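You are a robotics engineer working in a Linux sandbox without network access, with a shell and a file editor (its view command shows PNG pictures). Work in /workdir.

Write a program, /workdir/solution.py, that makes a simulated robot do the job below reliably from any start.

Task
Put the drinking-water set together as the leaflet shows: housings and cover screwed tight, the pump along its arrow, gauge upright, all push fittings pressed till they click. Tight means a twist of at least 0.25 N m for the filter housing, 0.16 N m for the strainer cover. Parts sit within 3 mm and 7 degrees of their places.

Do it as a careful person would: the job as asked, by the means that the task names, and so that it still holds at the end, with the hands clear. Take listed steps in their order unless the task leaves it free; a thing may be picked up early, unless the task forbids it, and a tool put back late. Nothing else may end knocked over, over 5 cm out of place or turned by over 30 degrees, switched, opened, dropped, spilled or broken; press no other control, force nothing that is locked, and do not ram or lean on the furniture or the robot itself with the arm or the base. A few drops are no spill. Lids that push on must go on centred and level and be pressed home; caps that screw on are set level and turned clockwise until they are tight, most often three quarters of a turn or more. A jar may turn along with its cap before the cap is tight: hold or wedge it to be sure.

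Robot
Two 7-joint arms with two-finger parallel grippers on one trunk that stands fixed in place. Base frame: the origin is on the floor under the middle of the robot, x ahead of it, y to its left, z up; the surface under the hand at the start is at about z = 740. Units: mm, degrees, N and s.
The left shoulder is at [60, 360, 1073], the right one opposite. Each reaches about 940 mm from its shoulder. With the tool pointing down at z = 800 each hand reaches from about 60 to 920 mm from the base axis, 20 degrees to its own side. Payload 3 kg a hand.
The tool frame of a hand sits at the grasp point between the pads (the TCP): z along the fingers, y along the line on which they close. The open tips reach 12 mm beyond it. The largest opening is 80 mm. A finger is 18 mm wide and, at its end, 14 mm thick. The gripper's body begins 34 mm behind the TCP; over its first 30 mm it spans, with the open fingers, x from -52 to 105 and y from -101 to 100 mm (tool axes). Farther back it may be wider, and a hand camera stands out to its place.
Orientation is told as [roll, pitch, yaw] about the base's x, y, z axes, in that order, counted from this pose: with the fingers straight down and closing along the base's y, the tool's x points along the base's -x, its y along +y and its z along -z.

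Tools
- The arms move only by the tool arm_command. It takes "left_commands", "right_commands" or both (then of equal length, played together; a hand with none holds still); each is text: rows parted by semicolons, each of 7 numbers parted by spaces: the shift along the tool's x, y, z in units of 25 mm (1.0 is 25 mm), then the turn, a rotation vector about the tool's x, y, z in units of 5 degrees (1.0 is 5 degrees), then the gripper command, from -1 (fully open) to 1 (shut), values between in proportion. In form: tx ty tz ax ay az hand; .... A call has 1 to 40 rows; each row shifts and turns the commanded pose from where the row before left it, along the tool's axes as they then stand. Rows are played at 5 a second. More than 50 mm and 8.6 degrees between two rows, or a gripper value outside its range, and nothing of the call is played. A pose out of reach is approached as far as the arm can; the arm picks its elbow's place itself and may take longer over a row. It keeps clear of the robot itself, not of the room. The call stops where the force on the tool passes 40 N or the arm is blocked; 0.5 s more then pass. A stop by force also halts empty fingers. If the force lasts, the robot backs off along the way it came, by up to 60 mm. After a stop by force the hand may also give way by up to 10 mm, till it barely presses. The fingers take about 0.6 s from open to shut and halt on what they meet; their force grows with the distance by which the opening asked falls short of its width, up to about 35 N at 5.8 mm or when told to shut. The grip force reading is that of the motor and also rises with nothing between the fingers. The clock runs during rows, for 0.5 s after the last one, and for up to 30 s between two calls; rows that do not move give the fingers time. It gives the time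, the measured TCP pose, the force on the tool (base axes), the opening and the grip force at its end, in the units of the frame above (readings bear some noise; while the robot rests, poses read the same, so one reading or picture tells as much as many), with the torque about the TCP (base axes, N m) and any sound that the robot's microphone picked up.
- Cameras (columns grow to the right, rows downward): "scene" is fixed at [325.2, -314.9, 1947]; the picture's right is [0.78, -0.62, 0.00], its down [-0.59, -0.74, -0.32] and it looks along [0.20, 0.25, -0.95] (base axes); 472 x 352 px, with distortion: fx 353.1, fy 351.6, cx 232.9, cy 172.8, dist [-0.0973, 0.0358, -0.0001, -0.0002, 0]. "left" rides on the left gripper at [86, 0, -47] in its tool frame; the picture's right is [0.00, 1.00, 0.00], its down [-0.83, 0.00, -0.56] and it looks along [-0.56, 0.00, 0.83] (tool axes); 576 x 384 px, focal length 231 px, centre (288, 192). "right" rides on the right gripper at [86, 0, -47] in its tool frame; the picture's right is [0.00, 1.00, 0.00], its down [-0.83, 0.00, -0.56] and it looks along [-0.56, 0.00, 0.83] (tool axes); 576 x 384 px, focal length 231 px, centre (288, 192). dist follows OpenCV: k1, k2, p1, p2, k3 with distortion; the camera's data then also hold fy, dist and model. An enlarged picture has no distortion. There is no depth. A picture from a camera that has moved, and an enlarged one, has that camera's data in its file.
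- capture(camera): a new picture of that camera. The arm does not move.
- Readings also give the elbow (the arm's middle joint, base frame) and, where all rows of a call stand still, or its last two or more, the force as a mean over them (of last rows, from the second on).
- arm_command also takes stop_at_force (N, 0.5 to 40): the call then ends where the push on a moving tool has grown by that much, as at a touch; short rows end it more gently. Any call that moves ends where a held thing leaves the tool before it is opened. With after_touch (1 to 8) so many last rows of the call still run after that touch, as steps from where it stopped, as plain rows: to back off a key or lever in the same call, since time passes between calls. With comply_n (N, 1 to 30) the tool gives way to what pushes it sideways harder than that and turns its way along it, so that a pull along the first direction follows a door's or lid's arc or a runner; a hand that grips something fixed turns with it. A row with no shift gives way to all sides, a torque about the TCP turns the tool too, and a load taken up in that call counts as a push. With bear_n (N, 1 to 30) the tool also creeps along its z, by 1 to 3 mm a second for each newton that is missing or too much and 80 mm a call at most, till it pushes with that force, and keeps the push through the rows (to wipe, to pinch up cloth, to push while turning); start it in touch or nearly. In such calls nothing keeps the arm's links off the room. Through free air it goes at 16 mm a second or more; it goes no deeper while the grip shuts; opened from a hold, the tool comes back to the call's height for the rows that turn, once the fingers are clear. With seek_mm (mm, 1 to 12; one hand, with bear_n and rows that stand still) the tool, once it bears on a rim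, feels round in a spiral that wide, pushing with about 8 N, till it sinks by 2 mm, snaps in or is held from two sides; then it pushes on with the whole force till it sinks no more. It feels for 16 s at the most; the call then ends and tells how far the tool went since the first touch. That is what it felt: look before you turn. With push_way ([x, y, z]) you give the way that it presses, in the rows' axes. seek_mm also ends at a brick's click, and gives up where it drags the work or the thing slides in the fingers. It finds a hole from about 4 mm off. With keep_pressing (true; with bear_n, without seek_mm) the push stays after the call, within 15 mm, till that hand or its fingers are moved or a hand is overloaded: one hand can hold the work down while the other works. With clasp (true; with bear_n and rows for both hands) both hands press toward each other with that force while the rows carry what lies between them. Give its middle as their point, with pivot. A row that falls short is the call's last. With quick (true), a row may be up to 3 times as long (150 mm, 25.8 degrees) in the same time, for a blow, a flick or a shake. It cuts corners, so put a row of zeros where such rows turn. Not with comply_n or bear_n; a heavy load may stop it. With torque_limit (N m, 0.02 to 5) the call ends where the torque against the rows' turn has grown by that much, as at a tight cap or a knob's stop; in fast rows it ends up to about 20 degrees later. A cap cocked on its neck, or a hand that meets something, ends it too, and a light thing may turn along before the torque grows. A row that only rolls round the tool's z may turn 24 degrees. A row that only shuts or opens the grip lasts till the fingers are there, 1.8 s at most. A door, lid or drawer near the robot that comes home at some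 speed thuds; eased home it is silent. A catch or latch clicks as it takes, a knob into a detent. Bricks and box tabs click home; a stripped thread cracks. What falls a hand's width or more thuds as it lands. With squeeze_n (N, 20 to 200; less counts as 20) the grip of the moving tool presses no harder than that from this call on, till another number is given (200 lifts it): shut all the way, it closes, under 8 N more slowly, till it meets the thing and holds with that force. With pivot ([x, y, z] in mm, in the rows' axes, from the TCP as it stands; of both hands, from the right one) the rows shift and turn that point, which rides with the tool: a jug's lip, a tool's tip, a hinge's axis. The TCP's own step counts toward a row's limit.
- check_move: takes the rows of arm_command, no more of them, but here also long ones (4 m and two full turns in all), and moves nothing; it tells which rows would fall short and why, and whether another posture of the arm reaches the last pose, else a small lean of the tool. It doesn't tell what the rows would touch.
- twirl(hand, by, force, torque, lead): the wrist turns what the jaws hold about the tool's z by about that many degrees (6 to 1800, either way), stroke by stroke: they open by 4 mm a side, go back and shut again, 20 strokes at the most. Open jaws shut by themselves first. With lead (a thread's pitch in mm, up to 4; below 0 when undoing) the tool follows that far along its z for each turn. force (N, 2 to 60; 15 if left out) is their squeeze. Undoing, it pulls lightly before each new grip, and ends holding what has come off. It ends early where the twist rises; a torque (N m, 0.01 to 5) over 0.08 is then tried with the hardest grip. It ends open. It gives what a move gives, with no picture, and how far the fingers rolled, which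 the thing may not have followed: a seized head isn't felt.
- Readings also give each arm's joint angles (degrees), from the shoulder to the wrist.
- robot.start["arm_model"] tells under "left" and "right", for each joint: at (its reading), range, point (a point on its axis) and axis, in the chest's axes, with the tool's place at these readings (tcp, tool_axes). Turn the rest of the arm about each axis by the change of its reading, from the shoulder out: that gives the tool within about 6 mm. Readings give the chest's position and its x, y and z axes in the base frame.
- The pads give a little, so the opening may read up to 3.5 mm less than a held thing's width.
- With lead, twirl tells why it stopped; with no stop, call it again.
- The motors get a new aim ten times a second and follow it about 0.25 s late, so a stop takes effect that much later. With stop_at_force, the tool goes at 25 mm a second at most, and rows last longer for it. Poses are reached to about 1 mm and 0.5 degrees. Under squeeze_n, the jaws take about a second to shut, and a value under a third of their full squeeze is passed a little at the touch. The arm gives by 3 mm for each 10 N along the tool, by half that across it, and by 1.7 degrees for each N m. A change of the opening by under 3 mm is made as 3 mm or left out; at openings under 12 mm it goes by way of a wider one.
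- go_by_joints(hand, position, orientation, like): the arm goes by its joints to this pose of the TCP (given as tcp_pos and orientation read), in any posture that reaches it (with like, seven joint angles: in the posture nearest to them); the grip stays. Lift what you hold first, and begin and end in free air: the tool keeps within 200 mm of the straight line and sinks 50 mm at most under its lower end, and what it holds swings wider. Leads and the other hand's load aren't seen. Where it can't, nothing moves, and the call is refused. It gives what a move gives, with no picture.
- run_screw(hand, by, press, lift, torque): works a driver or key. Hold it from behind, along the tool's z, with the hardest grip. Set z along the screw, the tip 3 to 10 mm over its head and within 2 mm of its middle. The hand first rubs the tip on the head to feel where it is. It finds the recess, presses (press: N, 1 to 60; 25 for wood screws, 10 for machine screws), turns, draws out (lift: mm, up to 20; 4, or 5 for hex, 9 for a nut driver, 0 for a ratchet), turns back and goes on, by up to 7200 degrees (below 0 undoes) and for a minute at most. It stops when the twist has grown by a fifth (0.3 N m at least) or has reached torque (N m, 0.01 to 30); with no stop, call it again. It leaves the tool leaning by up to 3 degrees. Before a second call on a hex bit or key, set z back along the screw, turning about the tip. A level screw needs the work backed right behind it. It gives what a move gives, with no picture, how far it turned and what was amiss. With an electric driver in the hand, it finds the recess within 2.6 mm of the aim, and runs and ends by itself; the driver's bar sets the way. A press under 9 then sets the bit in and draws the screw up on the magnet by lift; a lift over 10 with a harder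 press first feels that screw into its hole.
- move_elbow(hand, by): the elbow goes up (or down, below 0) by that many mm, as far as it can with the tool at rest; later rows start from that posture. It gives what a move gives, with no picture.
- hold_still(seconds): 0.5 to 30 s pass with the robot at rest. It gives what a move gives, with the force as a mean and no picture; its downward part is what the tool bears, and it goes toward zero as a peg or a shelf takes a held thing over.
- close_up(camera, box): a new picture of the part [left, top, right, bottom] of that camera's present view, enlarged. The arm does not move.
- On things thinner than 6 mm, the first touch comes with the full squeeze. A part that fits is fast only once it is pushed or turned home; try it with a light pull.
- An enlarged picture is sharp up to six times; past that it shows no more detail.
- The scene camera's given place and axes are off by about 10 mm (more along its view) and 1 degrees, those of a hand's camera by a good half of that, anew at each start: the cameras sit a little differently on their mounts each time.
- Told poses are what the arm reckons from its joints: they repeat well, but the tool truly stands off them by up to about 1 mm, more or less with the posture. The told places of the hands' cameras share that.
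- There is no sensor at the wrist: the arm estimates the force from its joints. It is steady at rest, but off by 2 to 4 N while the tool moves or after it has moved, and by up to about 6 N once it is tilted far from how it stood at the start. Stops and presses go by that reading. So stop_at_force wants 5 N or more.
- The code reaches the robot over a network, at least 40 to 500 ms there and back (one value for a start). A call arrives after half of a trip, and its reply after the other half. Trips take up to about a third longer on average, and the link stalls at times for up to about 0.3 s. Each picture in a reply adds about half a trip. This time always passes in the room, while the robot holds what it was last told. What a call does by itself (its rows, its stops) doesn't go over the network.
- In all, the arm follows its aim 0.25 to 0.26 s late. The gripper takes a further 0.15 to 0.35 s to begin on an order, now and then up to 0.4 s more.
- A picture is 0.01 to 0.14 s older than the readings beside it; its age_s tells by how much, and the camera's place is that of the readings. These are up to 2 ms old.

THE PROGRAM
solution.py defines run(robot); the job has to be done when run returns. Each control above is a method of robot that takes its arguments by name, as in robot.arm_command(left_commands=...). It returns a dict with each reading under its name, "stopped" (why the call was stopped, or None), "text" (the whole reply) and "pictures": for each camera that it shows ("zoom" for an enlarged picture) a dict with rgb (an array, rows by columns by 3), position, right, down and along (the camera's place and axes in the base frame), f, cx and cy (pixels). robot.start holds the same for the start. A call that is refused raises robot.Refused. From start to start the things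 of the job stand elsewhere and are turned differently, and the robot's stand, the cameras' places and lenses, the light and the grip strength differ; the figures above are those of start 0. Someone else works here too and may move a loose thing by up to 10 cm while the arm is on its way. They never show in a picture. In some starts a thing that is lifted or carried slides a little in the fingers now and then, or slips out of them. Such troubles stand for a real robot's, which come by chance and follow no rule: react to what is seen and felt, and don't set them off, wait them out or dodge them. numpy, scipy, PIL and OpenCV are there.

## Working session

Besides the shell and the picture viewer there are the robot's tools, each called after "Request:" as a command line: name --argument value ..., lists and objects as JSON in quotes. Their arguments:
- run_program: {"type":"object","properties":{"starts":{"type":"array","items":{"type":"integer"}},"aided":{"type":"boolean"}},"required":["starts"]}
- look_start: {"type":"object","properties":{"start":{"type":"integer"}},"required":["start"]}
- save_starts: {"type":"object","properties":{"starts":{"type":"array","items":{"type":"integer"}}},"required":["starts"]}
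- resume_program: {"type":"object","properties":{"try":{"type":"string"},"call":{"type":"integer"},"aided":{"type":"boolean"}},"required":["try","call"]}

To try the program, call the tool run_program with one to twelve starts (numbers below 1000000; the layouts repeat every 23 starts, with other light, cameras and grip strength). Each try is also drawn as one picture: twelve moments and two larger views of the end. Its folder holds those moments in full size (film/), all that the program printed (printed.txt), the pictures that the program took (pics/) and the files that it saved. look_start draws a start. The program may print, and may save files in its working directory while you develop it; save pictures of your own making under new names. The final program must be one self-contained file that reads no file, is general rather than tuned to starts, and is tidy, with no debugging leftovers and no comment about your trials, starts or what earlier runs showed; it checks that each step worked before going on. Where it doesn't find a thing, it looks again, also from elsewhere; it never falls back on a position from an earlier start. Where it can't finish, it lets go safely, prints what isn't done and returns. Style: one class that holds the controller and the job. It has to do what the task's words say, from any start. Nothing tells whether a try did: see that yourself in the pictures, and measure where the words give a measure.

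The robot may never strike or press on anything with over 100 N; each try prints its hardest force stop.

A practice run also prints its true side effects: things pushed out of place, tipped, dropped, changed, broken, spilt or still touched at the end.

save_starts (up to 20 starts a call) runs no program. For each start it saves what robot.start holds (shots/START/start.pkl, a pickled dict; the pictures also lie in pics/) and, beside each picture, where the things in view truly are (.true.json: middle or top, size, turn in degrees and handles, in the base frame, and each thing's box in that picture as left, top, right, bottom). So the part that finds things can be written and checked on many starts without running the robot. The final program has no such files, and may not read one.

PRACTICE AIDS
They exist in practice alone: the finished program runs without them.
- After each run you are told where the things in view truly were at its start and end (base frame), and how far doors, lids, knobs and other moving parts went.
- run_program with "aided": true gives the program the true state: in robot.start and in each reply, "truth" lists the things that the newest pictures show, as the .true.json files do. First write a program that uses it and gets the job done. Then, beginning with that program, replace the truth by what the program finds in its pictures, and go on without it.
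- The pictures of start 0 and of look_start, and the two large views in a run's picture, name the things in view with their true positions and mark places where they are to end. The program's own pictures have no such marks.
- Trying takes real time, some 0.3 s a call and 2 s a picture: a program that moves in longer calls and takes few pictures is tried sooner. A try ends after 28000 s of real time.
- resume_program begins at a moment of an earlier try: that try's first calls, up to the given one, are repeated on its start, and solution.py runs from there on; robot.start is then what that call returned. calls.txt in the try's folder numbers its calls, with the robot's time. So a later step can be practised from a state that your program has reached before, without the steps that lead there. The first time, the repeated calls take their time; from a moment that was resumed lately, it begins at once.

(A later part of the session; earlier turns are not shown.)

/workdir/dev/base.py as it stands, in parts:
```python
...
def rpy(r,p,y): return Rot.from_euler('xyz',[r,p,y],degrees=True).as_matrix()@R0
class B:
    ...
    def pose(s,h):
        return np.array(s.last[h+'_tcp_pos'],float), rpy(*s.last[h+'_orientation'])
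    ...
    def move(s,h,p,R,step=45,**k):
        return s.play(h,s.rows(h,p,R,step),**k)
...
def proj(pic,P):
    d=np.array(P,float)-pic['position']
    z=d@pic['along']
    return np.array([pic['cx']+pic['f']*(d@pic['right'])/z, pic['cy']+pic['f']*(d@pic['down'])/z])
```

View /tmp/m.png

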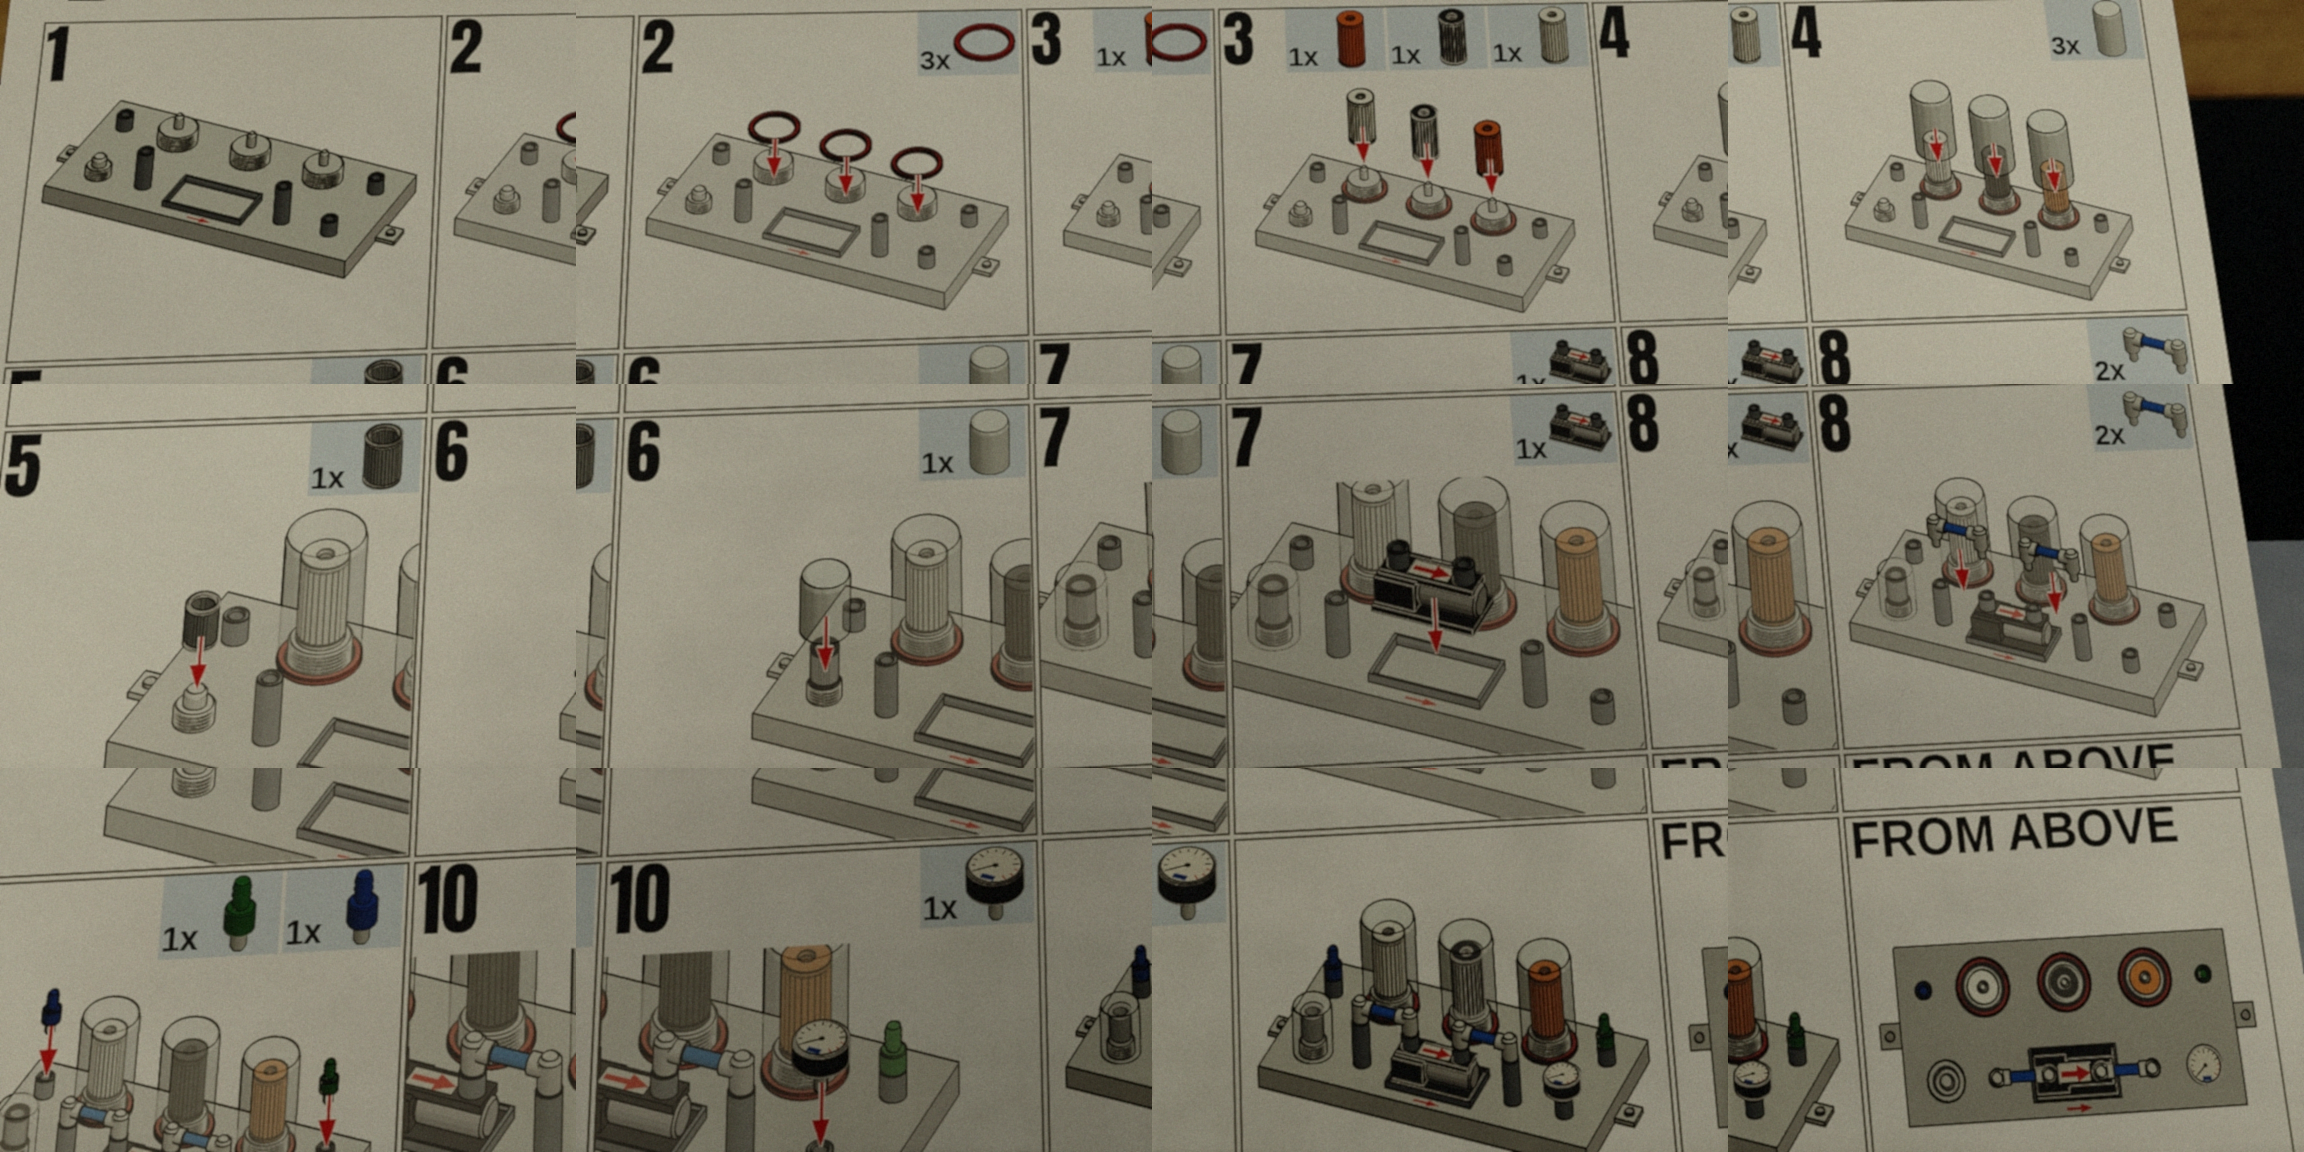

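```bash
cd /workdir; python3 -c "
import cv2,numpy as np
im=[cv2.imread(f'shots/{i}/pics/000_scene.png') for i in range(23)]
im.append(im[0]*0)
for i,m in enumerate(im): cv2.putText(m,str(i),(5,25),0,0.8,(0,255,255),2)
cv2.imwrite('/tmp/m.png',np.vstack([np.hstack(im[i*4:i*4+4]) for i in range(3)]))
cv2.imwrite('/tmp/m2.png',np.vstack([np.hstack(im[i*4:i*4+4]) for i in range(3,6)]))
import json
from collections import defaultdict
D=defaultdict(list)
for i in range(23):
    seen=set()
    for c in ['scene','left','right']:
        for t in json.load(open(f'shots/{i}/pics/000_{c}.true.json'))['things']:
            k=(t['name'],tuple(t.get('centre',[])))
            if k in seen: continue
            seen.add(k); D[t['name']].append((i,t))
for n,v in D.items():
    C=np.array([t['centre'] for i,t in v]); print(n,len(v),C.min(0),C.max(0),set(tuple(t['size']) for i,t in v),{tt:sum(t['tilt']==tt for i,t in v) for tt in set(t['tilt'] for i,t in v)}, set(k for i,t in v for k in t))
"
```

```text
seal ring 69 [501. 154. 750.] [859. 494. 750.] {(58.0, 57.0, 5.0)} {0: 69} {'yaw', 'box', 'tilt', 'centre', 'size', 'name', 'foot_top_z'}
white cartridge 23 [ 418. -179.  775.] [947. 431. 775.] {(34.0, 34.0, 70.0)} {0: 23} {'yaw', 'box', 'tilt', 'centre', 'size', 'name', 'foot_top_z'}
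black cartridge 23 [367. -43. 775.] [885. 545. 775.] {(34.0, 34.0, 70.0)} {0: 23} {'yaw', 'box', 'tilt', 'centre', 'size', 'name', 'foot_top_z'}
orange cartridge 23 [ 445. -149.  775.] [932. 370. 775.] {(34.0, 34.0, 70.0)} {0: 23} {'yaw', 'box', 'tilt', 'centre', 'size', 'name', 'foot_top_z'}
strainer mesh 23 [ 403. -180.  757.] [913. 463. 757.] {(23.0, 22.0, 34.0)} {0: 23} {'yaw', 'box', 'tilt', 'centre', 'size', 'name', 'foot_top_z'}
filter housing 69 [ 434. -693.  768.] [958. 547. 792.] {(56.0, 56.0, 105.0)} {0: 1, 90: 68} {'yaw', 'box', 'tilt', 'centre', 'size', 'name', 'foot_top_z'}
strainer cover 23 [397. -90. 760.] [879. 380. 760.] {(40.0, 40.0, 56.0)} {90: 23} {'yaw', 'box', 'tilt', 'centre', 'size', 'name', 'foot_top_z'}
water pump 23 [ 407. -552.  765.] [955. -70. 765.] {(86.0, 44.0, 50.0)} {0: 23} {'yaw', 'box', 'tilt', 'centre', 'size', 'name', 'foot_top_z'}
link pipe 46 [ 351. -588.  748.] [909. -55. 749.] {(71.0, 16.0, 39.0)} {90: 45, 75: 1} {'yaw', 'box', 'tilt', 'centre', 'size', 'name', 'foot_top_z'}
blue hose tail 23 [ 364. -542.  749.] [819.  -2. 752.] {(18.0, 18.0, 47.0)} {90: 22, 108: 1} {'yaw', 'box', 'tilt', 'centre', 'size', 'name', 'foot_top_z'}
green hose tail 23 [ 376. -488.  749.] [829. -52. 749.] {(18.0, 18.0, 47.0)} {90: 22, 87: 1} {'yaw', 'box', 'tilt', 'centre', 'size', 'name', 'foot_top_z'}
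```

View /tmp/m.png

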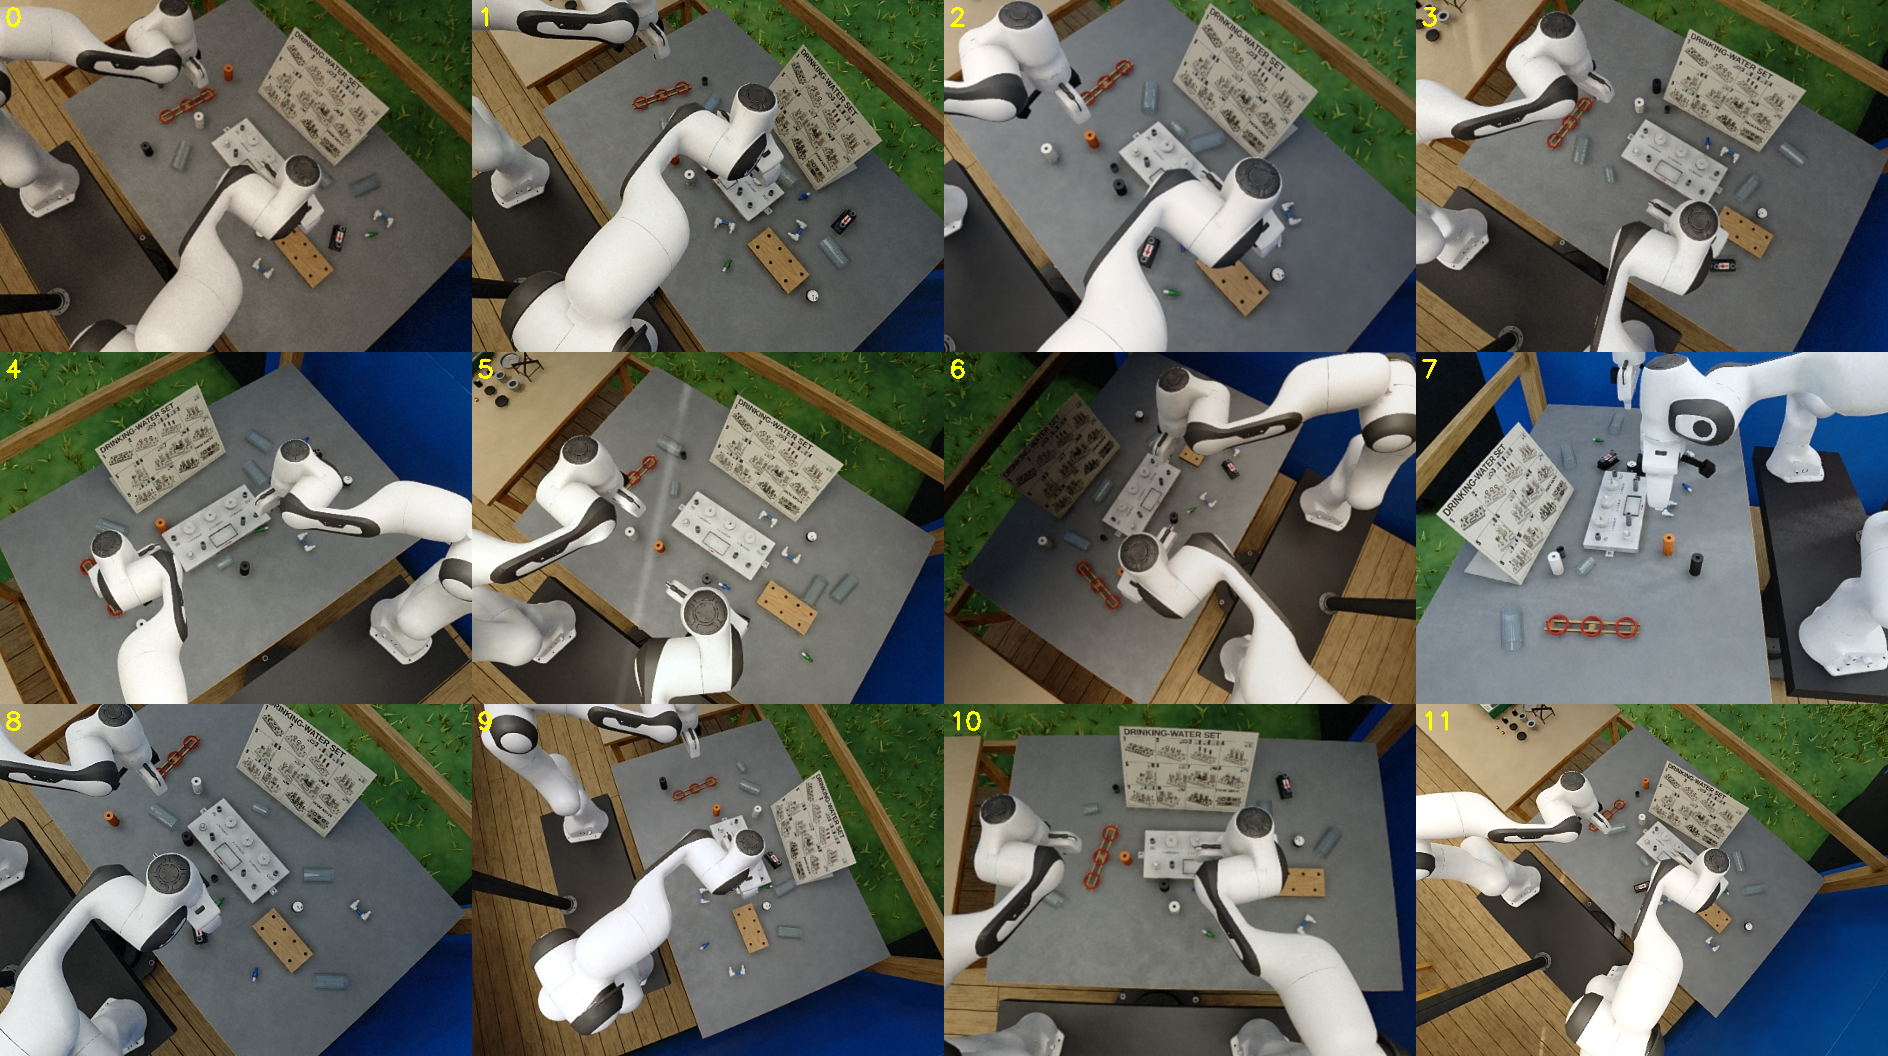

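View /tmp/m2.png

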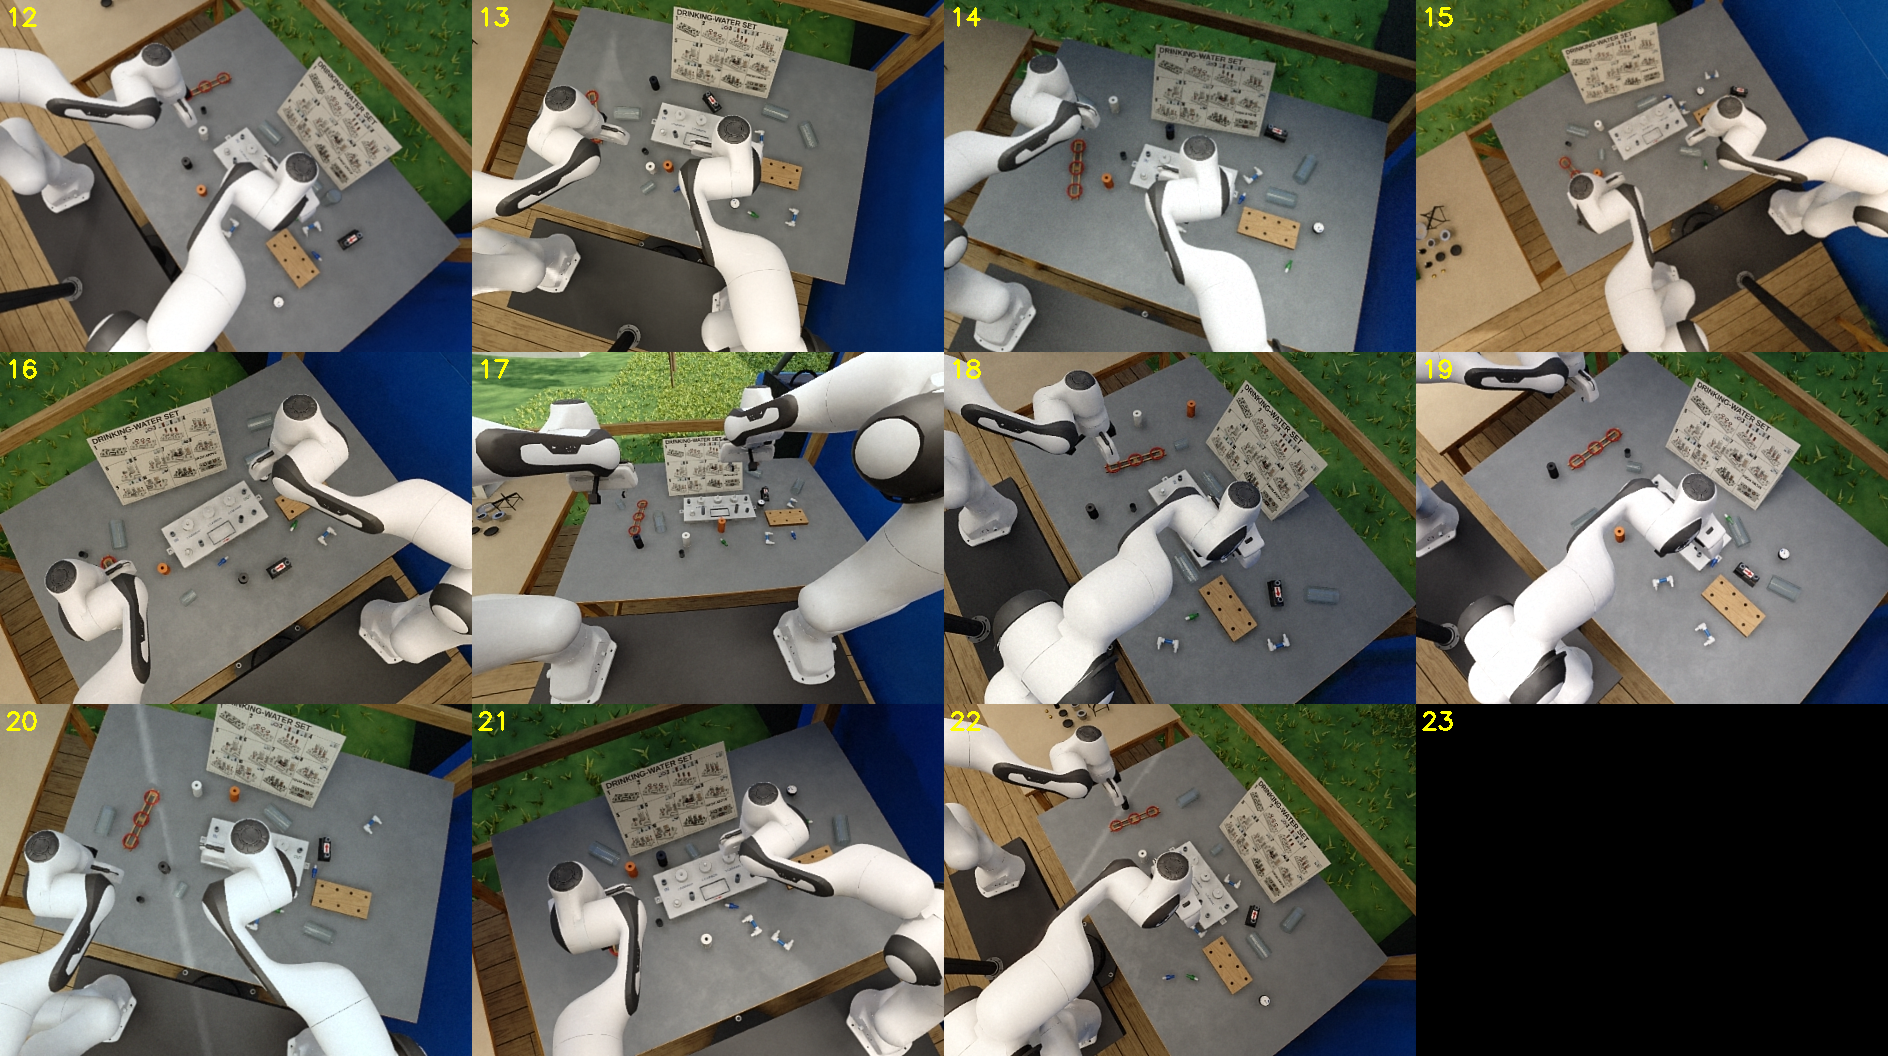

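```bash
cd /workdir; python3 -c "
import pickle,numpy as np,sys
sys.path.insert(0,'dev')
from base import *
np.set_printoptions(precision=2,suppress=True,linewidth=200)
for i in range(23):
    s=pickle.load(open(f'shots/{i}/start.pkl','rb'))
    o=[]
    for h in ['left','right']:
        p=s['pictures'][h];R=rpy(*s[h+'_orientation']);t=np.array(s[h+'_tcp_pos'])
        o+= [t.round(0),R.T@(p['position']-t),R.T@p['along'],p['f'],p['rgb'].shape[:2],'dist' in p]
    print(i,*o,s['chest position'])
"; pip list 2>/dev/null | head -50; free -g
```

```text
0 [ 617.  280. 1012.] [ 84.2  -0.6 -46.8] [-0.56 -0.    0.83] 231.3 (384, 576) False [ 565. -237. 1046.] [ 86.2   0.4 -46.9] [-0.56  0.    0.83] 231.3 (384, 576) False [0.0, -0.0, 1072.9]
1 [ 620.  281. 1096.] [ 84.2   -0.65 -46.9 ] [-0.56  0.    0.83] 231.3 (384, 576) False [ 595. -186. 1100.] [ 86.18   0.05 -46.85] [-0.56  0.    0.83] 231.3 (384, 576) False [-0.0, -0.1, 1073.1]
2 [ 515.  177. 1075.] [ 84.08  -0.8  -46.45] [-0.56 -0.    0.83] 231.3 (384, 576) False [ 614. -289. 1042.] [ 86.4   0.1 -46.9] [-0.56 -0.    0.83] 231.3 (384, 576) False [-0.1, -0.1, 1073.0]
3 [ 636.  156. 1097.] [ 84.22  -0.6  -47.05] [-0.56 -0.    0.83] 231.3 (384, 576) False [ 452. -278. 1092.] [ 86.2   0.  -47.1] [-0.56 -0.    0.83] 231.3 (384, 576) False [0.2, -0.1, 1073.1]
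4 [ 576.  278. 1035.] [ 84.1   -0.76 -47.  ] [-0.56  0.    0.83] 231.3 (384, 576) False [ 534. -204. 1038.] [ 86.22  -0.1  -46.85] [-0.56  0.    0.83] 231.3 (384, 576) False [0.1, -0.0, 1073.0]
5 [ 514.  322. 1076.] [ 84.1  -0.8 -47.1] [-0.56 -0.    0.83] 231.3 (384, 576) False [ 407.  -55. 1114.] [ 86.42   0.12 -47.05] [-0.56 -0.    0.83] 231.3 (384, 576) False [-0.0, 0.0, 1073.0]
6 [ 476.  241. 1112.] [ 84.18  -0.55 -46.85] [-0.56 -0.    0.83] 231.3 (384, 576) False [ 627. -125. 1073.] [ 86.4   0.3 -47. ] [-0.56 -0.    0.83] 231.3 (384, 576) False [0.2, -0.0, 1073.0]
7 [ 517.  199. 1077.] [ 83.9   -0.85 -47.1 ] [-0.56 -0.    0.83] 231.3 (384, 576) False [ 640. -178. 1096.] [ 86.3   0.2 -47. ] [-0.56 -0.    0.83] 231.3 (384, 576) False [-0.0, 0.0, 1072.8]
8 [ 610.  143. 1010.] [ 84.2  -0.8 -46.8] [-0.56  0.    0.83] 231.3 (384, 576) False [ 487. -242. 1108.] [ 86.4   0.  -46.9] [-0.56 -0.    0.83] 231.3 (384, 576) False [0.0, 0.0, 1073.1]
9 [ 562.  341. 1097.] [ 84.1  -0.7 -47. ] [-0.56  0.    0.83] 231.3 (384, 576) False [ 541. -189. 1090.] [ 86.2   0.  -47.1] [-0.56  0.    0.83] 231.3 (384, 576) False [0.1, 0.1, 1072.9]
10 [ 597.  259. 1032.] [ 84.2  -0.7 -47.1] [-0.56  0.    0.83] 231.3 (384, 576) False [ 578. -231. 1032.] [ 86.2   0.5 -46.9] [-0.56  0.    0.83] 231.3 (384, 576) False [-0.0, -0.1, 1072.8]
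11 [ 481.  203. 1034.] [ 84.2   -0.75 -47.  ] [-0.56  0.    0.83] 231.3 (384, 576) False [ 570. -255. 1072.] [ 86.2   -0.07 -46.7 ] [-0.56 -0.    0.83] 231.3 (384, 576) False [0.0, -0.1, 1072.9]
12 [ 542.  229. 1018.] [ 84.3  -0.8 -46.8] [-0.56 -0.    0.83] 231.3 (384, 576) False [ 637. -196. 1028.] [ 86.1    0.15 -47.  ] [-0.56  0.    0.83] 231.3 (384, 576) False [0.2, 0.1, 1072.9]
13 [ 486.  208. 1039.] [ 84.08  -0.65 -46.95] [-0.56  0.    0.83] 231.3 (384, 576) False [ 507. -183. 1047.] [ 86.1   0.1 -47.1] [-0.56 -0.    0.83] 231.3 (384, 576) False [-0.1, -0.0, 1073.2]
14 [ 605.  289. 1087.] [ 84.2  -0.8 -46.7] [-0.56 -0.    0.83] 231.3 (384, 576) False [ 495. -136. 1099.] [ 86.48   0.1  -46.95] [-0.56 -0.    0.83] 231.3 (384, 576) False [0.1, 0.0, 1073.0]
15 [ 529.  351. 1045.] [ 84.1  -0.8 -46.8] [-0.56 -0.    0.83] 231.3 (384, 576) False [ 525. -111. 1041.] [ 86.3   0.4 -46.6] [-0.56 -0.    0.83] 231.3 (384, 576) False [-0.0, -0.1, 1073.0]
16 [ 611.  328. 1009.] [ 84.3   -0.53 -47.  ] [-0.56 -0.    0.83] 231.3 (384, 576) False [ 633. -260. 1099.] [ 86.    0.2 -47. ] [-0.56 -0.    0.83] 231.3 (384, 576) False [0.1, -0.1, 1073.0]
17 [ 449.  250. 1067.] [ 83.8  -0.7 -47.1] [-0.56 -0.    0.83] 231.3 (384, 576) False [ 596. -225. 1048.] [ 86.24  -0.08 -47.  ] [-0.56  0.    0.83] 231.3 (384, 576) False [0.0, 0.2, 1073.0]
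18 [ 487.  208. 1020.] [ 84.08  -0.65 -46.85] [-0.56  0.    0.83] 231.3 (384, 576) False [ 632. -253. 1016.] [ 86.3   0.1 -47.1] [-0.56 -0.    0.83] 231.3 (384, 576) False [-0.1, -0.0, 1072.9]
19 [ 645.  209. 1083.] [ 84.    -0.75 -46.8 ] [-0.56  0.    0.83] 231.3 (384, 576) False [ 526. -371. 1112.] [ 86.3   0.3 -47.2] [-0.56  0.    0.83] 231.3 (384, 576) False [-0.0, -0.2, 1072.9]
20 [ 438.  426. 1045.] [ 84.02  -1.05 -46.75] [-0.56  0.    0.83] 231.3 (384, 576) False [ 539.   34. 1114.] [ 86.3  -0.2 -46.8] [-0.56  0.    0.83] 231.3 (384, 576) False [0.1, -0.1, 1073.2]
21 [ 562.  290. 1110.] [ 83.9  -0.7 -46.7] [-0.56  0.    0.83] 231.3 (384, 576) False [ 627. -167. 1027.] [ 86.2   0.2 -47. ] [-0.56  0.    0.83] 231.3 (384, 576) False [0.0, 0.0, 1073.0]
22 [ 590.  262. 1014.] [ 84.   -0.6 -46.9] [-0.56  0.    0.83] 231.3 (384, 576) False [ 561. -228. 1065.] [ 86.4   0.2 -46.7] [-0.56  0.    0.83] 231.3 (384, 576) False [-0.1, 0.0, 1073.2]
               total        used        free      shared  buff/cache   available
Mem:               3           0           3           0           0           3
Swap:              0           0           0
```

```bash
cd /workdir; cat >> dev/base.py <<'EOF'
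def look_pose(P,yaw,tilt,dist,off=12):
    """tool pose whose camera sees P from dist, tilt deg off the vertical, P off deg above the picture's centre"""
    pitch=34.2-off-tilt
    R=Rot.from_euler('z',yaw,degrees=True).as_matrix()@rpy(0,pitch,0)
    d=Rot.from_euler('z',yaw,degrees=True).apply([np.sin(np.radians(tilt)),0,-np.cos(np.radians(tilt))])
    c=np.array(P,float)-dist*d
    return c-R@np.array([86,0,-47.]),R
def zoom(b,h,P,size):
    p,R=b.pose(h); 
    pic=b.pic
    u=proj(pic,P); z=(np.array(P)-pic['position'])@pic['along']; w=size*pic['f']/z/2
    box=[u[0]-w*1.5,u[1]-w,u[0]+w*1.5,u[1]+w]
    box=[int(max(0,box[0])),int(max(0,box[1])),int(min(576,box[2])),int(min(384,box[3]))]
    return b.r.close_up(camera=h,box=box)['pictures']['zoom']
def view(b,h,P,yaw,tilt,dist,size=None,off=12):
    p,R=look_pose(P,yaw,tilt,dist,off)
    p0,R0_=b.pose(h)
    if np.linalg.norm(p0[:2]-p[:2])>60: 
        b.move(h,[p0[0],p0[1],max(p0[2],950)],R0_); b.move(h,[p[0],p[1],max(p[2],950)],R)
    b.move(h,p,R)
    b.pic=b.r.capture(camera=h)['pictures'][h]
    print('view',P,yaw,tilt,dist,b.last[h+'_tcp_pos'],b.last[h+'_orientation'])
    if size: return zoom(b,h,P,size)
    return b.pic
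EOF
cat dev/base.py > solution.py; cat >> solution.py <<'EOF'
def run(robot):
    b=B(robot)
    b.move('left',[450,450,1050],rpy(0,0,0))
    h='right'
    C=[670,-60,770]
    for yaw,tilt in [(0,0),(0,40),(60,35),(-40,35),(90,10),(130,30)]:
        view(b,h,C,yaw,tilt,260)
    for P,s in [([715,-421,765],110),([449,-337,748],80),([456,-80,749],60),([516,-239,760],70),([528,-16,760],90),([815,-208,768],130)]:
        for yaw,tilt in [(0,0),(0,45),(70,45)]:
            view(b,h,P,yaw,tilt,200,s)
    b.move(h,[500,-400,1050],rpy(0,0,0))
    h='left'
    for P,s in [([612,319,750],110),([604,225,775],100),([583,463,757],60),([466,149,768],130)]:
        for yaw,tilt in [(0,0),(0,45),(-70,45)]:
            view(b,h,P,yaw,tilt,210,s)
EOF
```

```text
(no output)
```

Request:
run_program --starts '[0]'

```text
start 0: the program ran to its end; ended at 166 s after 152 calls; force stops 0; side effects: none; picture: runs/006_start0/film.png
truly, at the start (base frame, mm): seal ring middle [522.0, 329.0, 750.0], turned -96.0 degrees; white cartridge middle [604.0, 225.0, 775.0], turned -85.0 degrees; seal ring middle [612.0, 319.0, 750.0], turned -96.0 degrees; black cartridge middle [384.0, 249.0, 775.0], turned -12.0 degrees; seal ring middle [701.0, 309.0, 750.0], turned -96.0 degrees; orange cartridge middle [819.0, 322.0, 775.0], turned -74.0 degrees; strainer mesh middle [583.0, 463.0, 757.0], turned 6.0 degrees; filter housing middle [918.0, -346.0, 768.0], turned 166.0 degrees; filter housing middle [815.0, -208.0, 768.0], turned -89.0 degrees; filter housing middle [466.0, 149.0, 768.0], turned 35.0 degrees; strainer cover middle [528.0, -16.0, 760.0], turned -29.0 degrees; water pump middle [715.0, -421.0, 765.0], turned -146.0 degrees; link pipe middle [449.0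, -337.0, 748.0], turned -78.0 degrees; blue hose tail middle [456.0, -80.0, 749.0], turned 45.0 degrees; link pipe middle [890.0, -476.0, 748.0], turned 110.0 degrees; green hose tail middle [817.0, -488.0, 749.0], turned 60.0 degrees
truly, at the end (base frame, mm): white cartridge middle [604.0, 225.0, 775.0], turned -85.0 degrees; seal ring middle [612.0, 319.0, 750.0], turned -96.0 degrees; black cartridge middle [384.0, 249.0, 775.0], turned -12.0 degrees; seal ring middle [701.0, 309.0, 750.0], turned -96.0 degrees; orange cartridge middle [819.0, 322.0, 775.0], turned -74.0 degrees; strainer mesh middle [583.0, 463.0, 757.0], turned 6.0 degrees; filter housing middle [918.0, -346.0, 768.0], turned 166.0 degrees; filter housing middle [815.0, -208.0, 768.0], turned -89.0 degrees; filter housing middle [466.0, 149.0, 768.0], turned 35.0 degrees; strainer cover middle [528.0, -16.0, 760.0], turned -29.0 degrees; water pump middle [715.0, -421.0, 765.0], turned -146.0 degrees; link pipe middle [449.0, -337.0, 748.0], turned -78.0 degrees; blue hose tail middle [456.0, -80.0, 749.0], turned 45.0 degrees; link pipe middle [890.0, -476.0, 748.0], turned 110.0 degrees; green hose tail middle [817.0, -488.0, 749.0], turned 60.0 degrees; pressure gauge middle [516.0, -239.0, 760.0], turned 47.0 degrees
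 0 40 260 [599.1, -60.0, 950.7] [0.1, -17.7, 0.0]
view [670, -60, 770] 60 35 260 [642.8, -107.8, 956.2] [-0.1, -12.5, 59.6]
view [670, -60, 770] -40 35 260 [627.8, -24.9, 956.1] [0.2, -12.7, -40.1]
view [670, -60, 770] 90 10 260 [670.1, -31.3, 962.0] [-0.1, 12.7, 90.4]
view [670, -60, 770] 130 30 260 [694.6, -90.2, 959.4] [-0.1, -7.9, 130.0]
view [715, -421, 765] 0 0 200 [775.9, -421.2, 887.0] [0.2, 22.4, 0.0]
view [715, -421, 765] 0 45 200 [672.2, -421.4, 896.9] [-0.1, -22.6, 0.0]
view [715, -421, 765] 70 45 200 [699.7, -461.7, 895.4] [-0.2, -22.8, 70.5]
view [449, -337, 748] 0 0 200 [511.5, -336.8, 872.0] [0.0, 22.4, 0.0]
view [449, -337, 748] 0 45 200 [405.5, -336.9, 878.7] [0.1, -23.0, -0.4]
view [449, -337, 748] 70 45 200 [433.0, -379.1, 879.0] [-0.1, -22.7, 70.4]
view [456, -80, 749] 0 0 200 [517.9, -80.3, 872.8] [0.0, 22.2, 0.1]
view [456, -80, 749] 0 45 200 [412.2, -80.1, 881.2] [-0.1, -22.8, -0.1]
view [456, -80, 749] 70 45 200 [441.0, -121.2, 879.6] [0.2, -23.2, 70.2]
view [516, -239, 760] 0 0 200 [578.1, -239.1, 884.1] [-0.1, 22.1, 0.0]
view [516, -239, 760] 0 45 200 [472.1, -238.7, 890.7] [0.3, -22.5, -0.1]
view [516, -239, 760] 70 45 200 [500.7, -280.3, 891.8] [-0.1, -22.6, 70.3]
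view [528, -16, 760] 0 0 200 [590.4, -16.6, 884.0] [0.1, 22.2, -0.2]
view [528, -16, 760] 0 45 200 [484.2, -16.7, 890.5] [-0.2, -22.8, 0.1]
view [528, -16, 760] 70 45 200 [512.7, -57.2, 891.8] [-0.3, -22.8, 69.9]
view [815, -208, 768] 0 0 200 [790.0, -171.3, 947.8] [5.5, 11.9, 17.4]
view [815, -208, 768] 0 45 200 [770.8, -208.8, 900.0] [0.1, -22.6, 0.1]
view [815, -208, 768] 70 45 200 [799.7, -248.7, 898.9] [-0.2, -22.4, 70.4]
view [612, 319, 750] 0 0 210 [674.1, 320.0, 883.5] [-0.1, 22.2, 0.2]
view [612, 319, 750] 0 45 210 [561.5, 318.9, 888.7] [0.1, -22.7, 0.1]
view [612, 319, 750] -70 45 210 [594.1, 368.0, 888.5] [0.3, -22.7, -70.0]
view [604, 225, 775] 0 0 210 [666.0, 225.0, 908.7] [0.0, 22.0, 0.0]
view [604, 225, 775] 0 45 210 [553.1, 224.6, 913.1] [0.1, -22.6, -0.4]
view [604, 225, 775] -70 45 210 [586.4, 272.6, 914.2] [0.1, -23.1, -70.1]
view [583, 463, 757] 0 0 210 [644.5, 462.6, 891.1] [0.0, 22.3, -0.2]
view [583, 463, 757] 0 45 210 [531.6, 462.3, 895.3] [0.0, -22.6, -0.1]
view [583, 463, 757] -70 45 210 [566.5, 511.3, 895.5] [-0.1, -23.0, -70.4]
view [466, 149, 768] 0 0 210 [527.9, 147.9, 902.4] [-0.3, 22.5, -0.6]
view [466, 149, 768] 0 45 210 [415.0, 148.3, 906.4] [0.1, -22.8, -0.4]
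view [466, 149, 768] -70 45 210 [448.3, 197.6, 906.2] [-0.2, -23.3, -70.2]
```

```bash
cd /workdir; cat > dev/mont.py <<'EOF'
import sys,cv2,numpy as np
def mont(ims,cols,out='/tmp/m.png',scale=1.0):
    ims=[cv2.imread(i) if isinstance(i,str) else i for i in ims]
    h,w=ims[0].shape[:2]
    ims=[cv2.resize(i,(int(w*scale),int(h*scale)),interpolation=cv2.INTER_AREA if scale<1 else cv2.INTER_CUBIC) for i in ims]
    while len(ims)%cols: ims.append(ims[0]*0)
    cv2.imwrite(out,np.vstack([np.hstack(ims[i:i+cols]) for i in range(0,len(ims),cols)]))
if __name__=='__main__':
    mont(sys.argv[4:],int(sys.argv[2]),sys.argv[1],float(sys.argv[3]))
EOF
cd runs/006_start0/pics; ls *.png | tr '\n' ' '; python3 ../../../dev/mont.py /tmp/m.png 3 1 $(ls *_right.png | sed -n 2,7p);  python3 ../../../dev/mont.py /tmp/m2.png 3 1 $(ls *_zoom.png | sed -n 1,9p); python3 ../../../dev/mont.py /tmp/m3.png 3 1 $(ls *_zoom.png | sed -n 10,18p); python3 ../../../dev/mont.py /tmp/m4.png 3 1 $(ls *_zoom.png | sed -n 19,30p)
```

```text
000_left.png 000_right.png 000_scene.png 006_right.png 010_right.png 015_right.png 020_right.png 023_right.png 027_right.png 032_right.png 033_zoom.png 038_right.png 039_zoom.png 041_right.png 042_zoom.png 047_right.png 048_zoom.png 053_right.png 055_zoom.png 057_right.png 058_zoom.png 063_right.png 064_zoom.png 069_right.png 070_zoom.png 072_right.png 073_zoom.png 078_right.png 079_zoom.png 084_right.png 085_zoom.png 088_right.png 089_zoom.png 094_right.png 095_zoom.png 099_right.png 100_zoom.png 103_right.png 104_zoom.png 109_right.png 110_zoom.png 112_right.png 113_zoom.png 116_right.png 117_zoom.png 123_left.png 124_zoom.png 128_left.png 129_zoom.png 132_left.png 133_zoom.png 138_left.png 139_zoom.png 143_left.png 144_zoom.png 147_left.png 148_zoom.png 152_left.png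 153_zoom.png 158_left.png 159_zoom.png 161_left.png 162_zoom.png 167_left.png 168_zoom.png 172_left.png 173_zoom.png 176_left.png 177_zoom.png 
```

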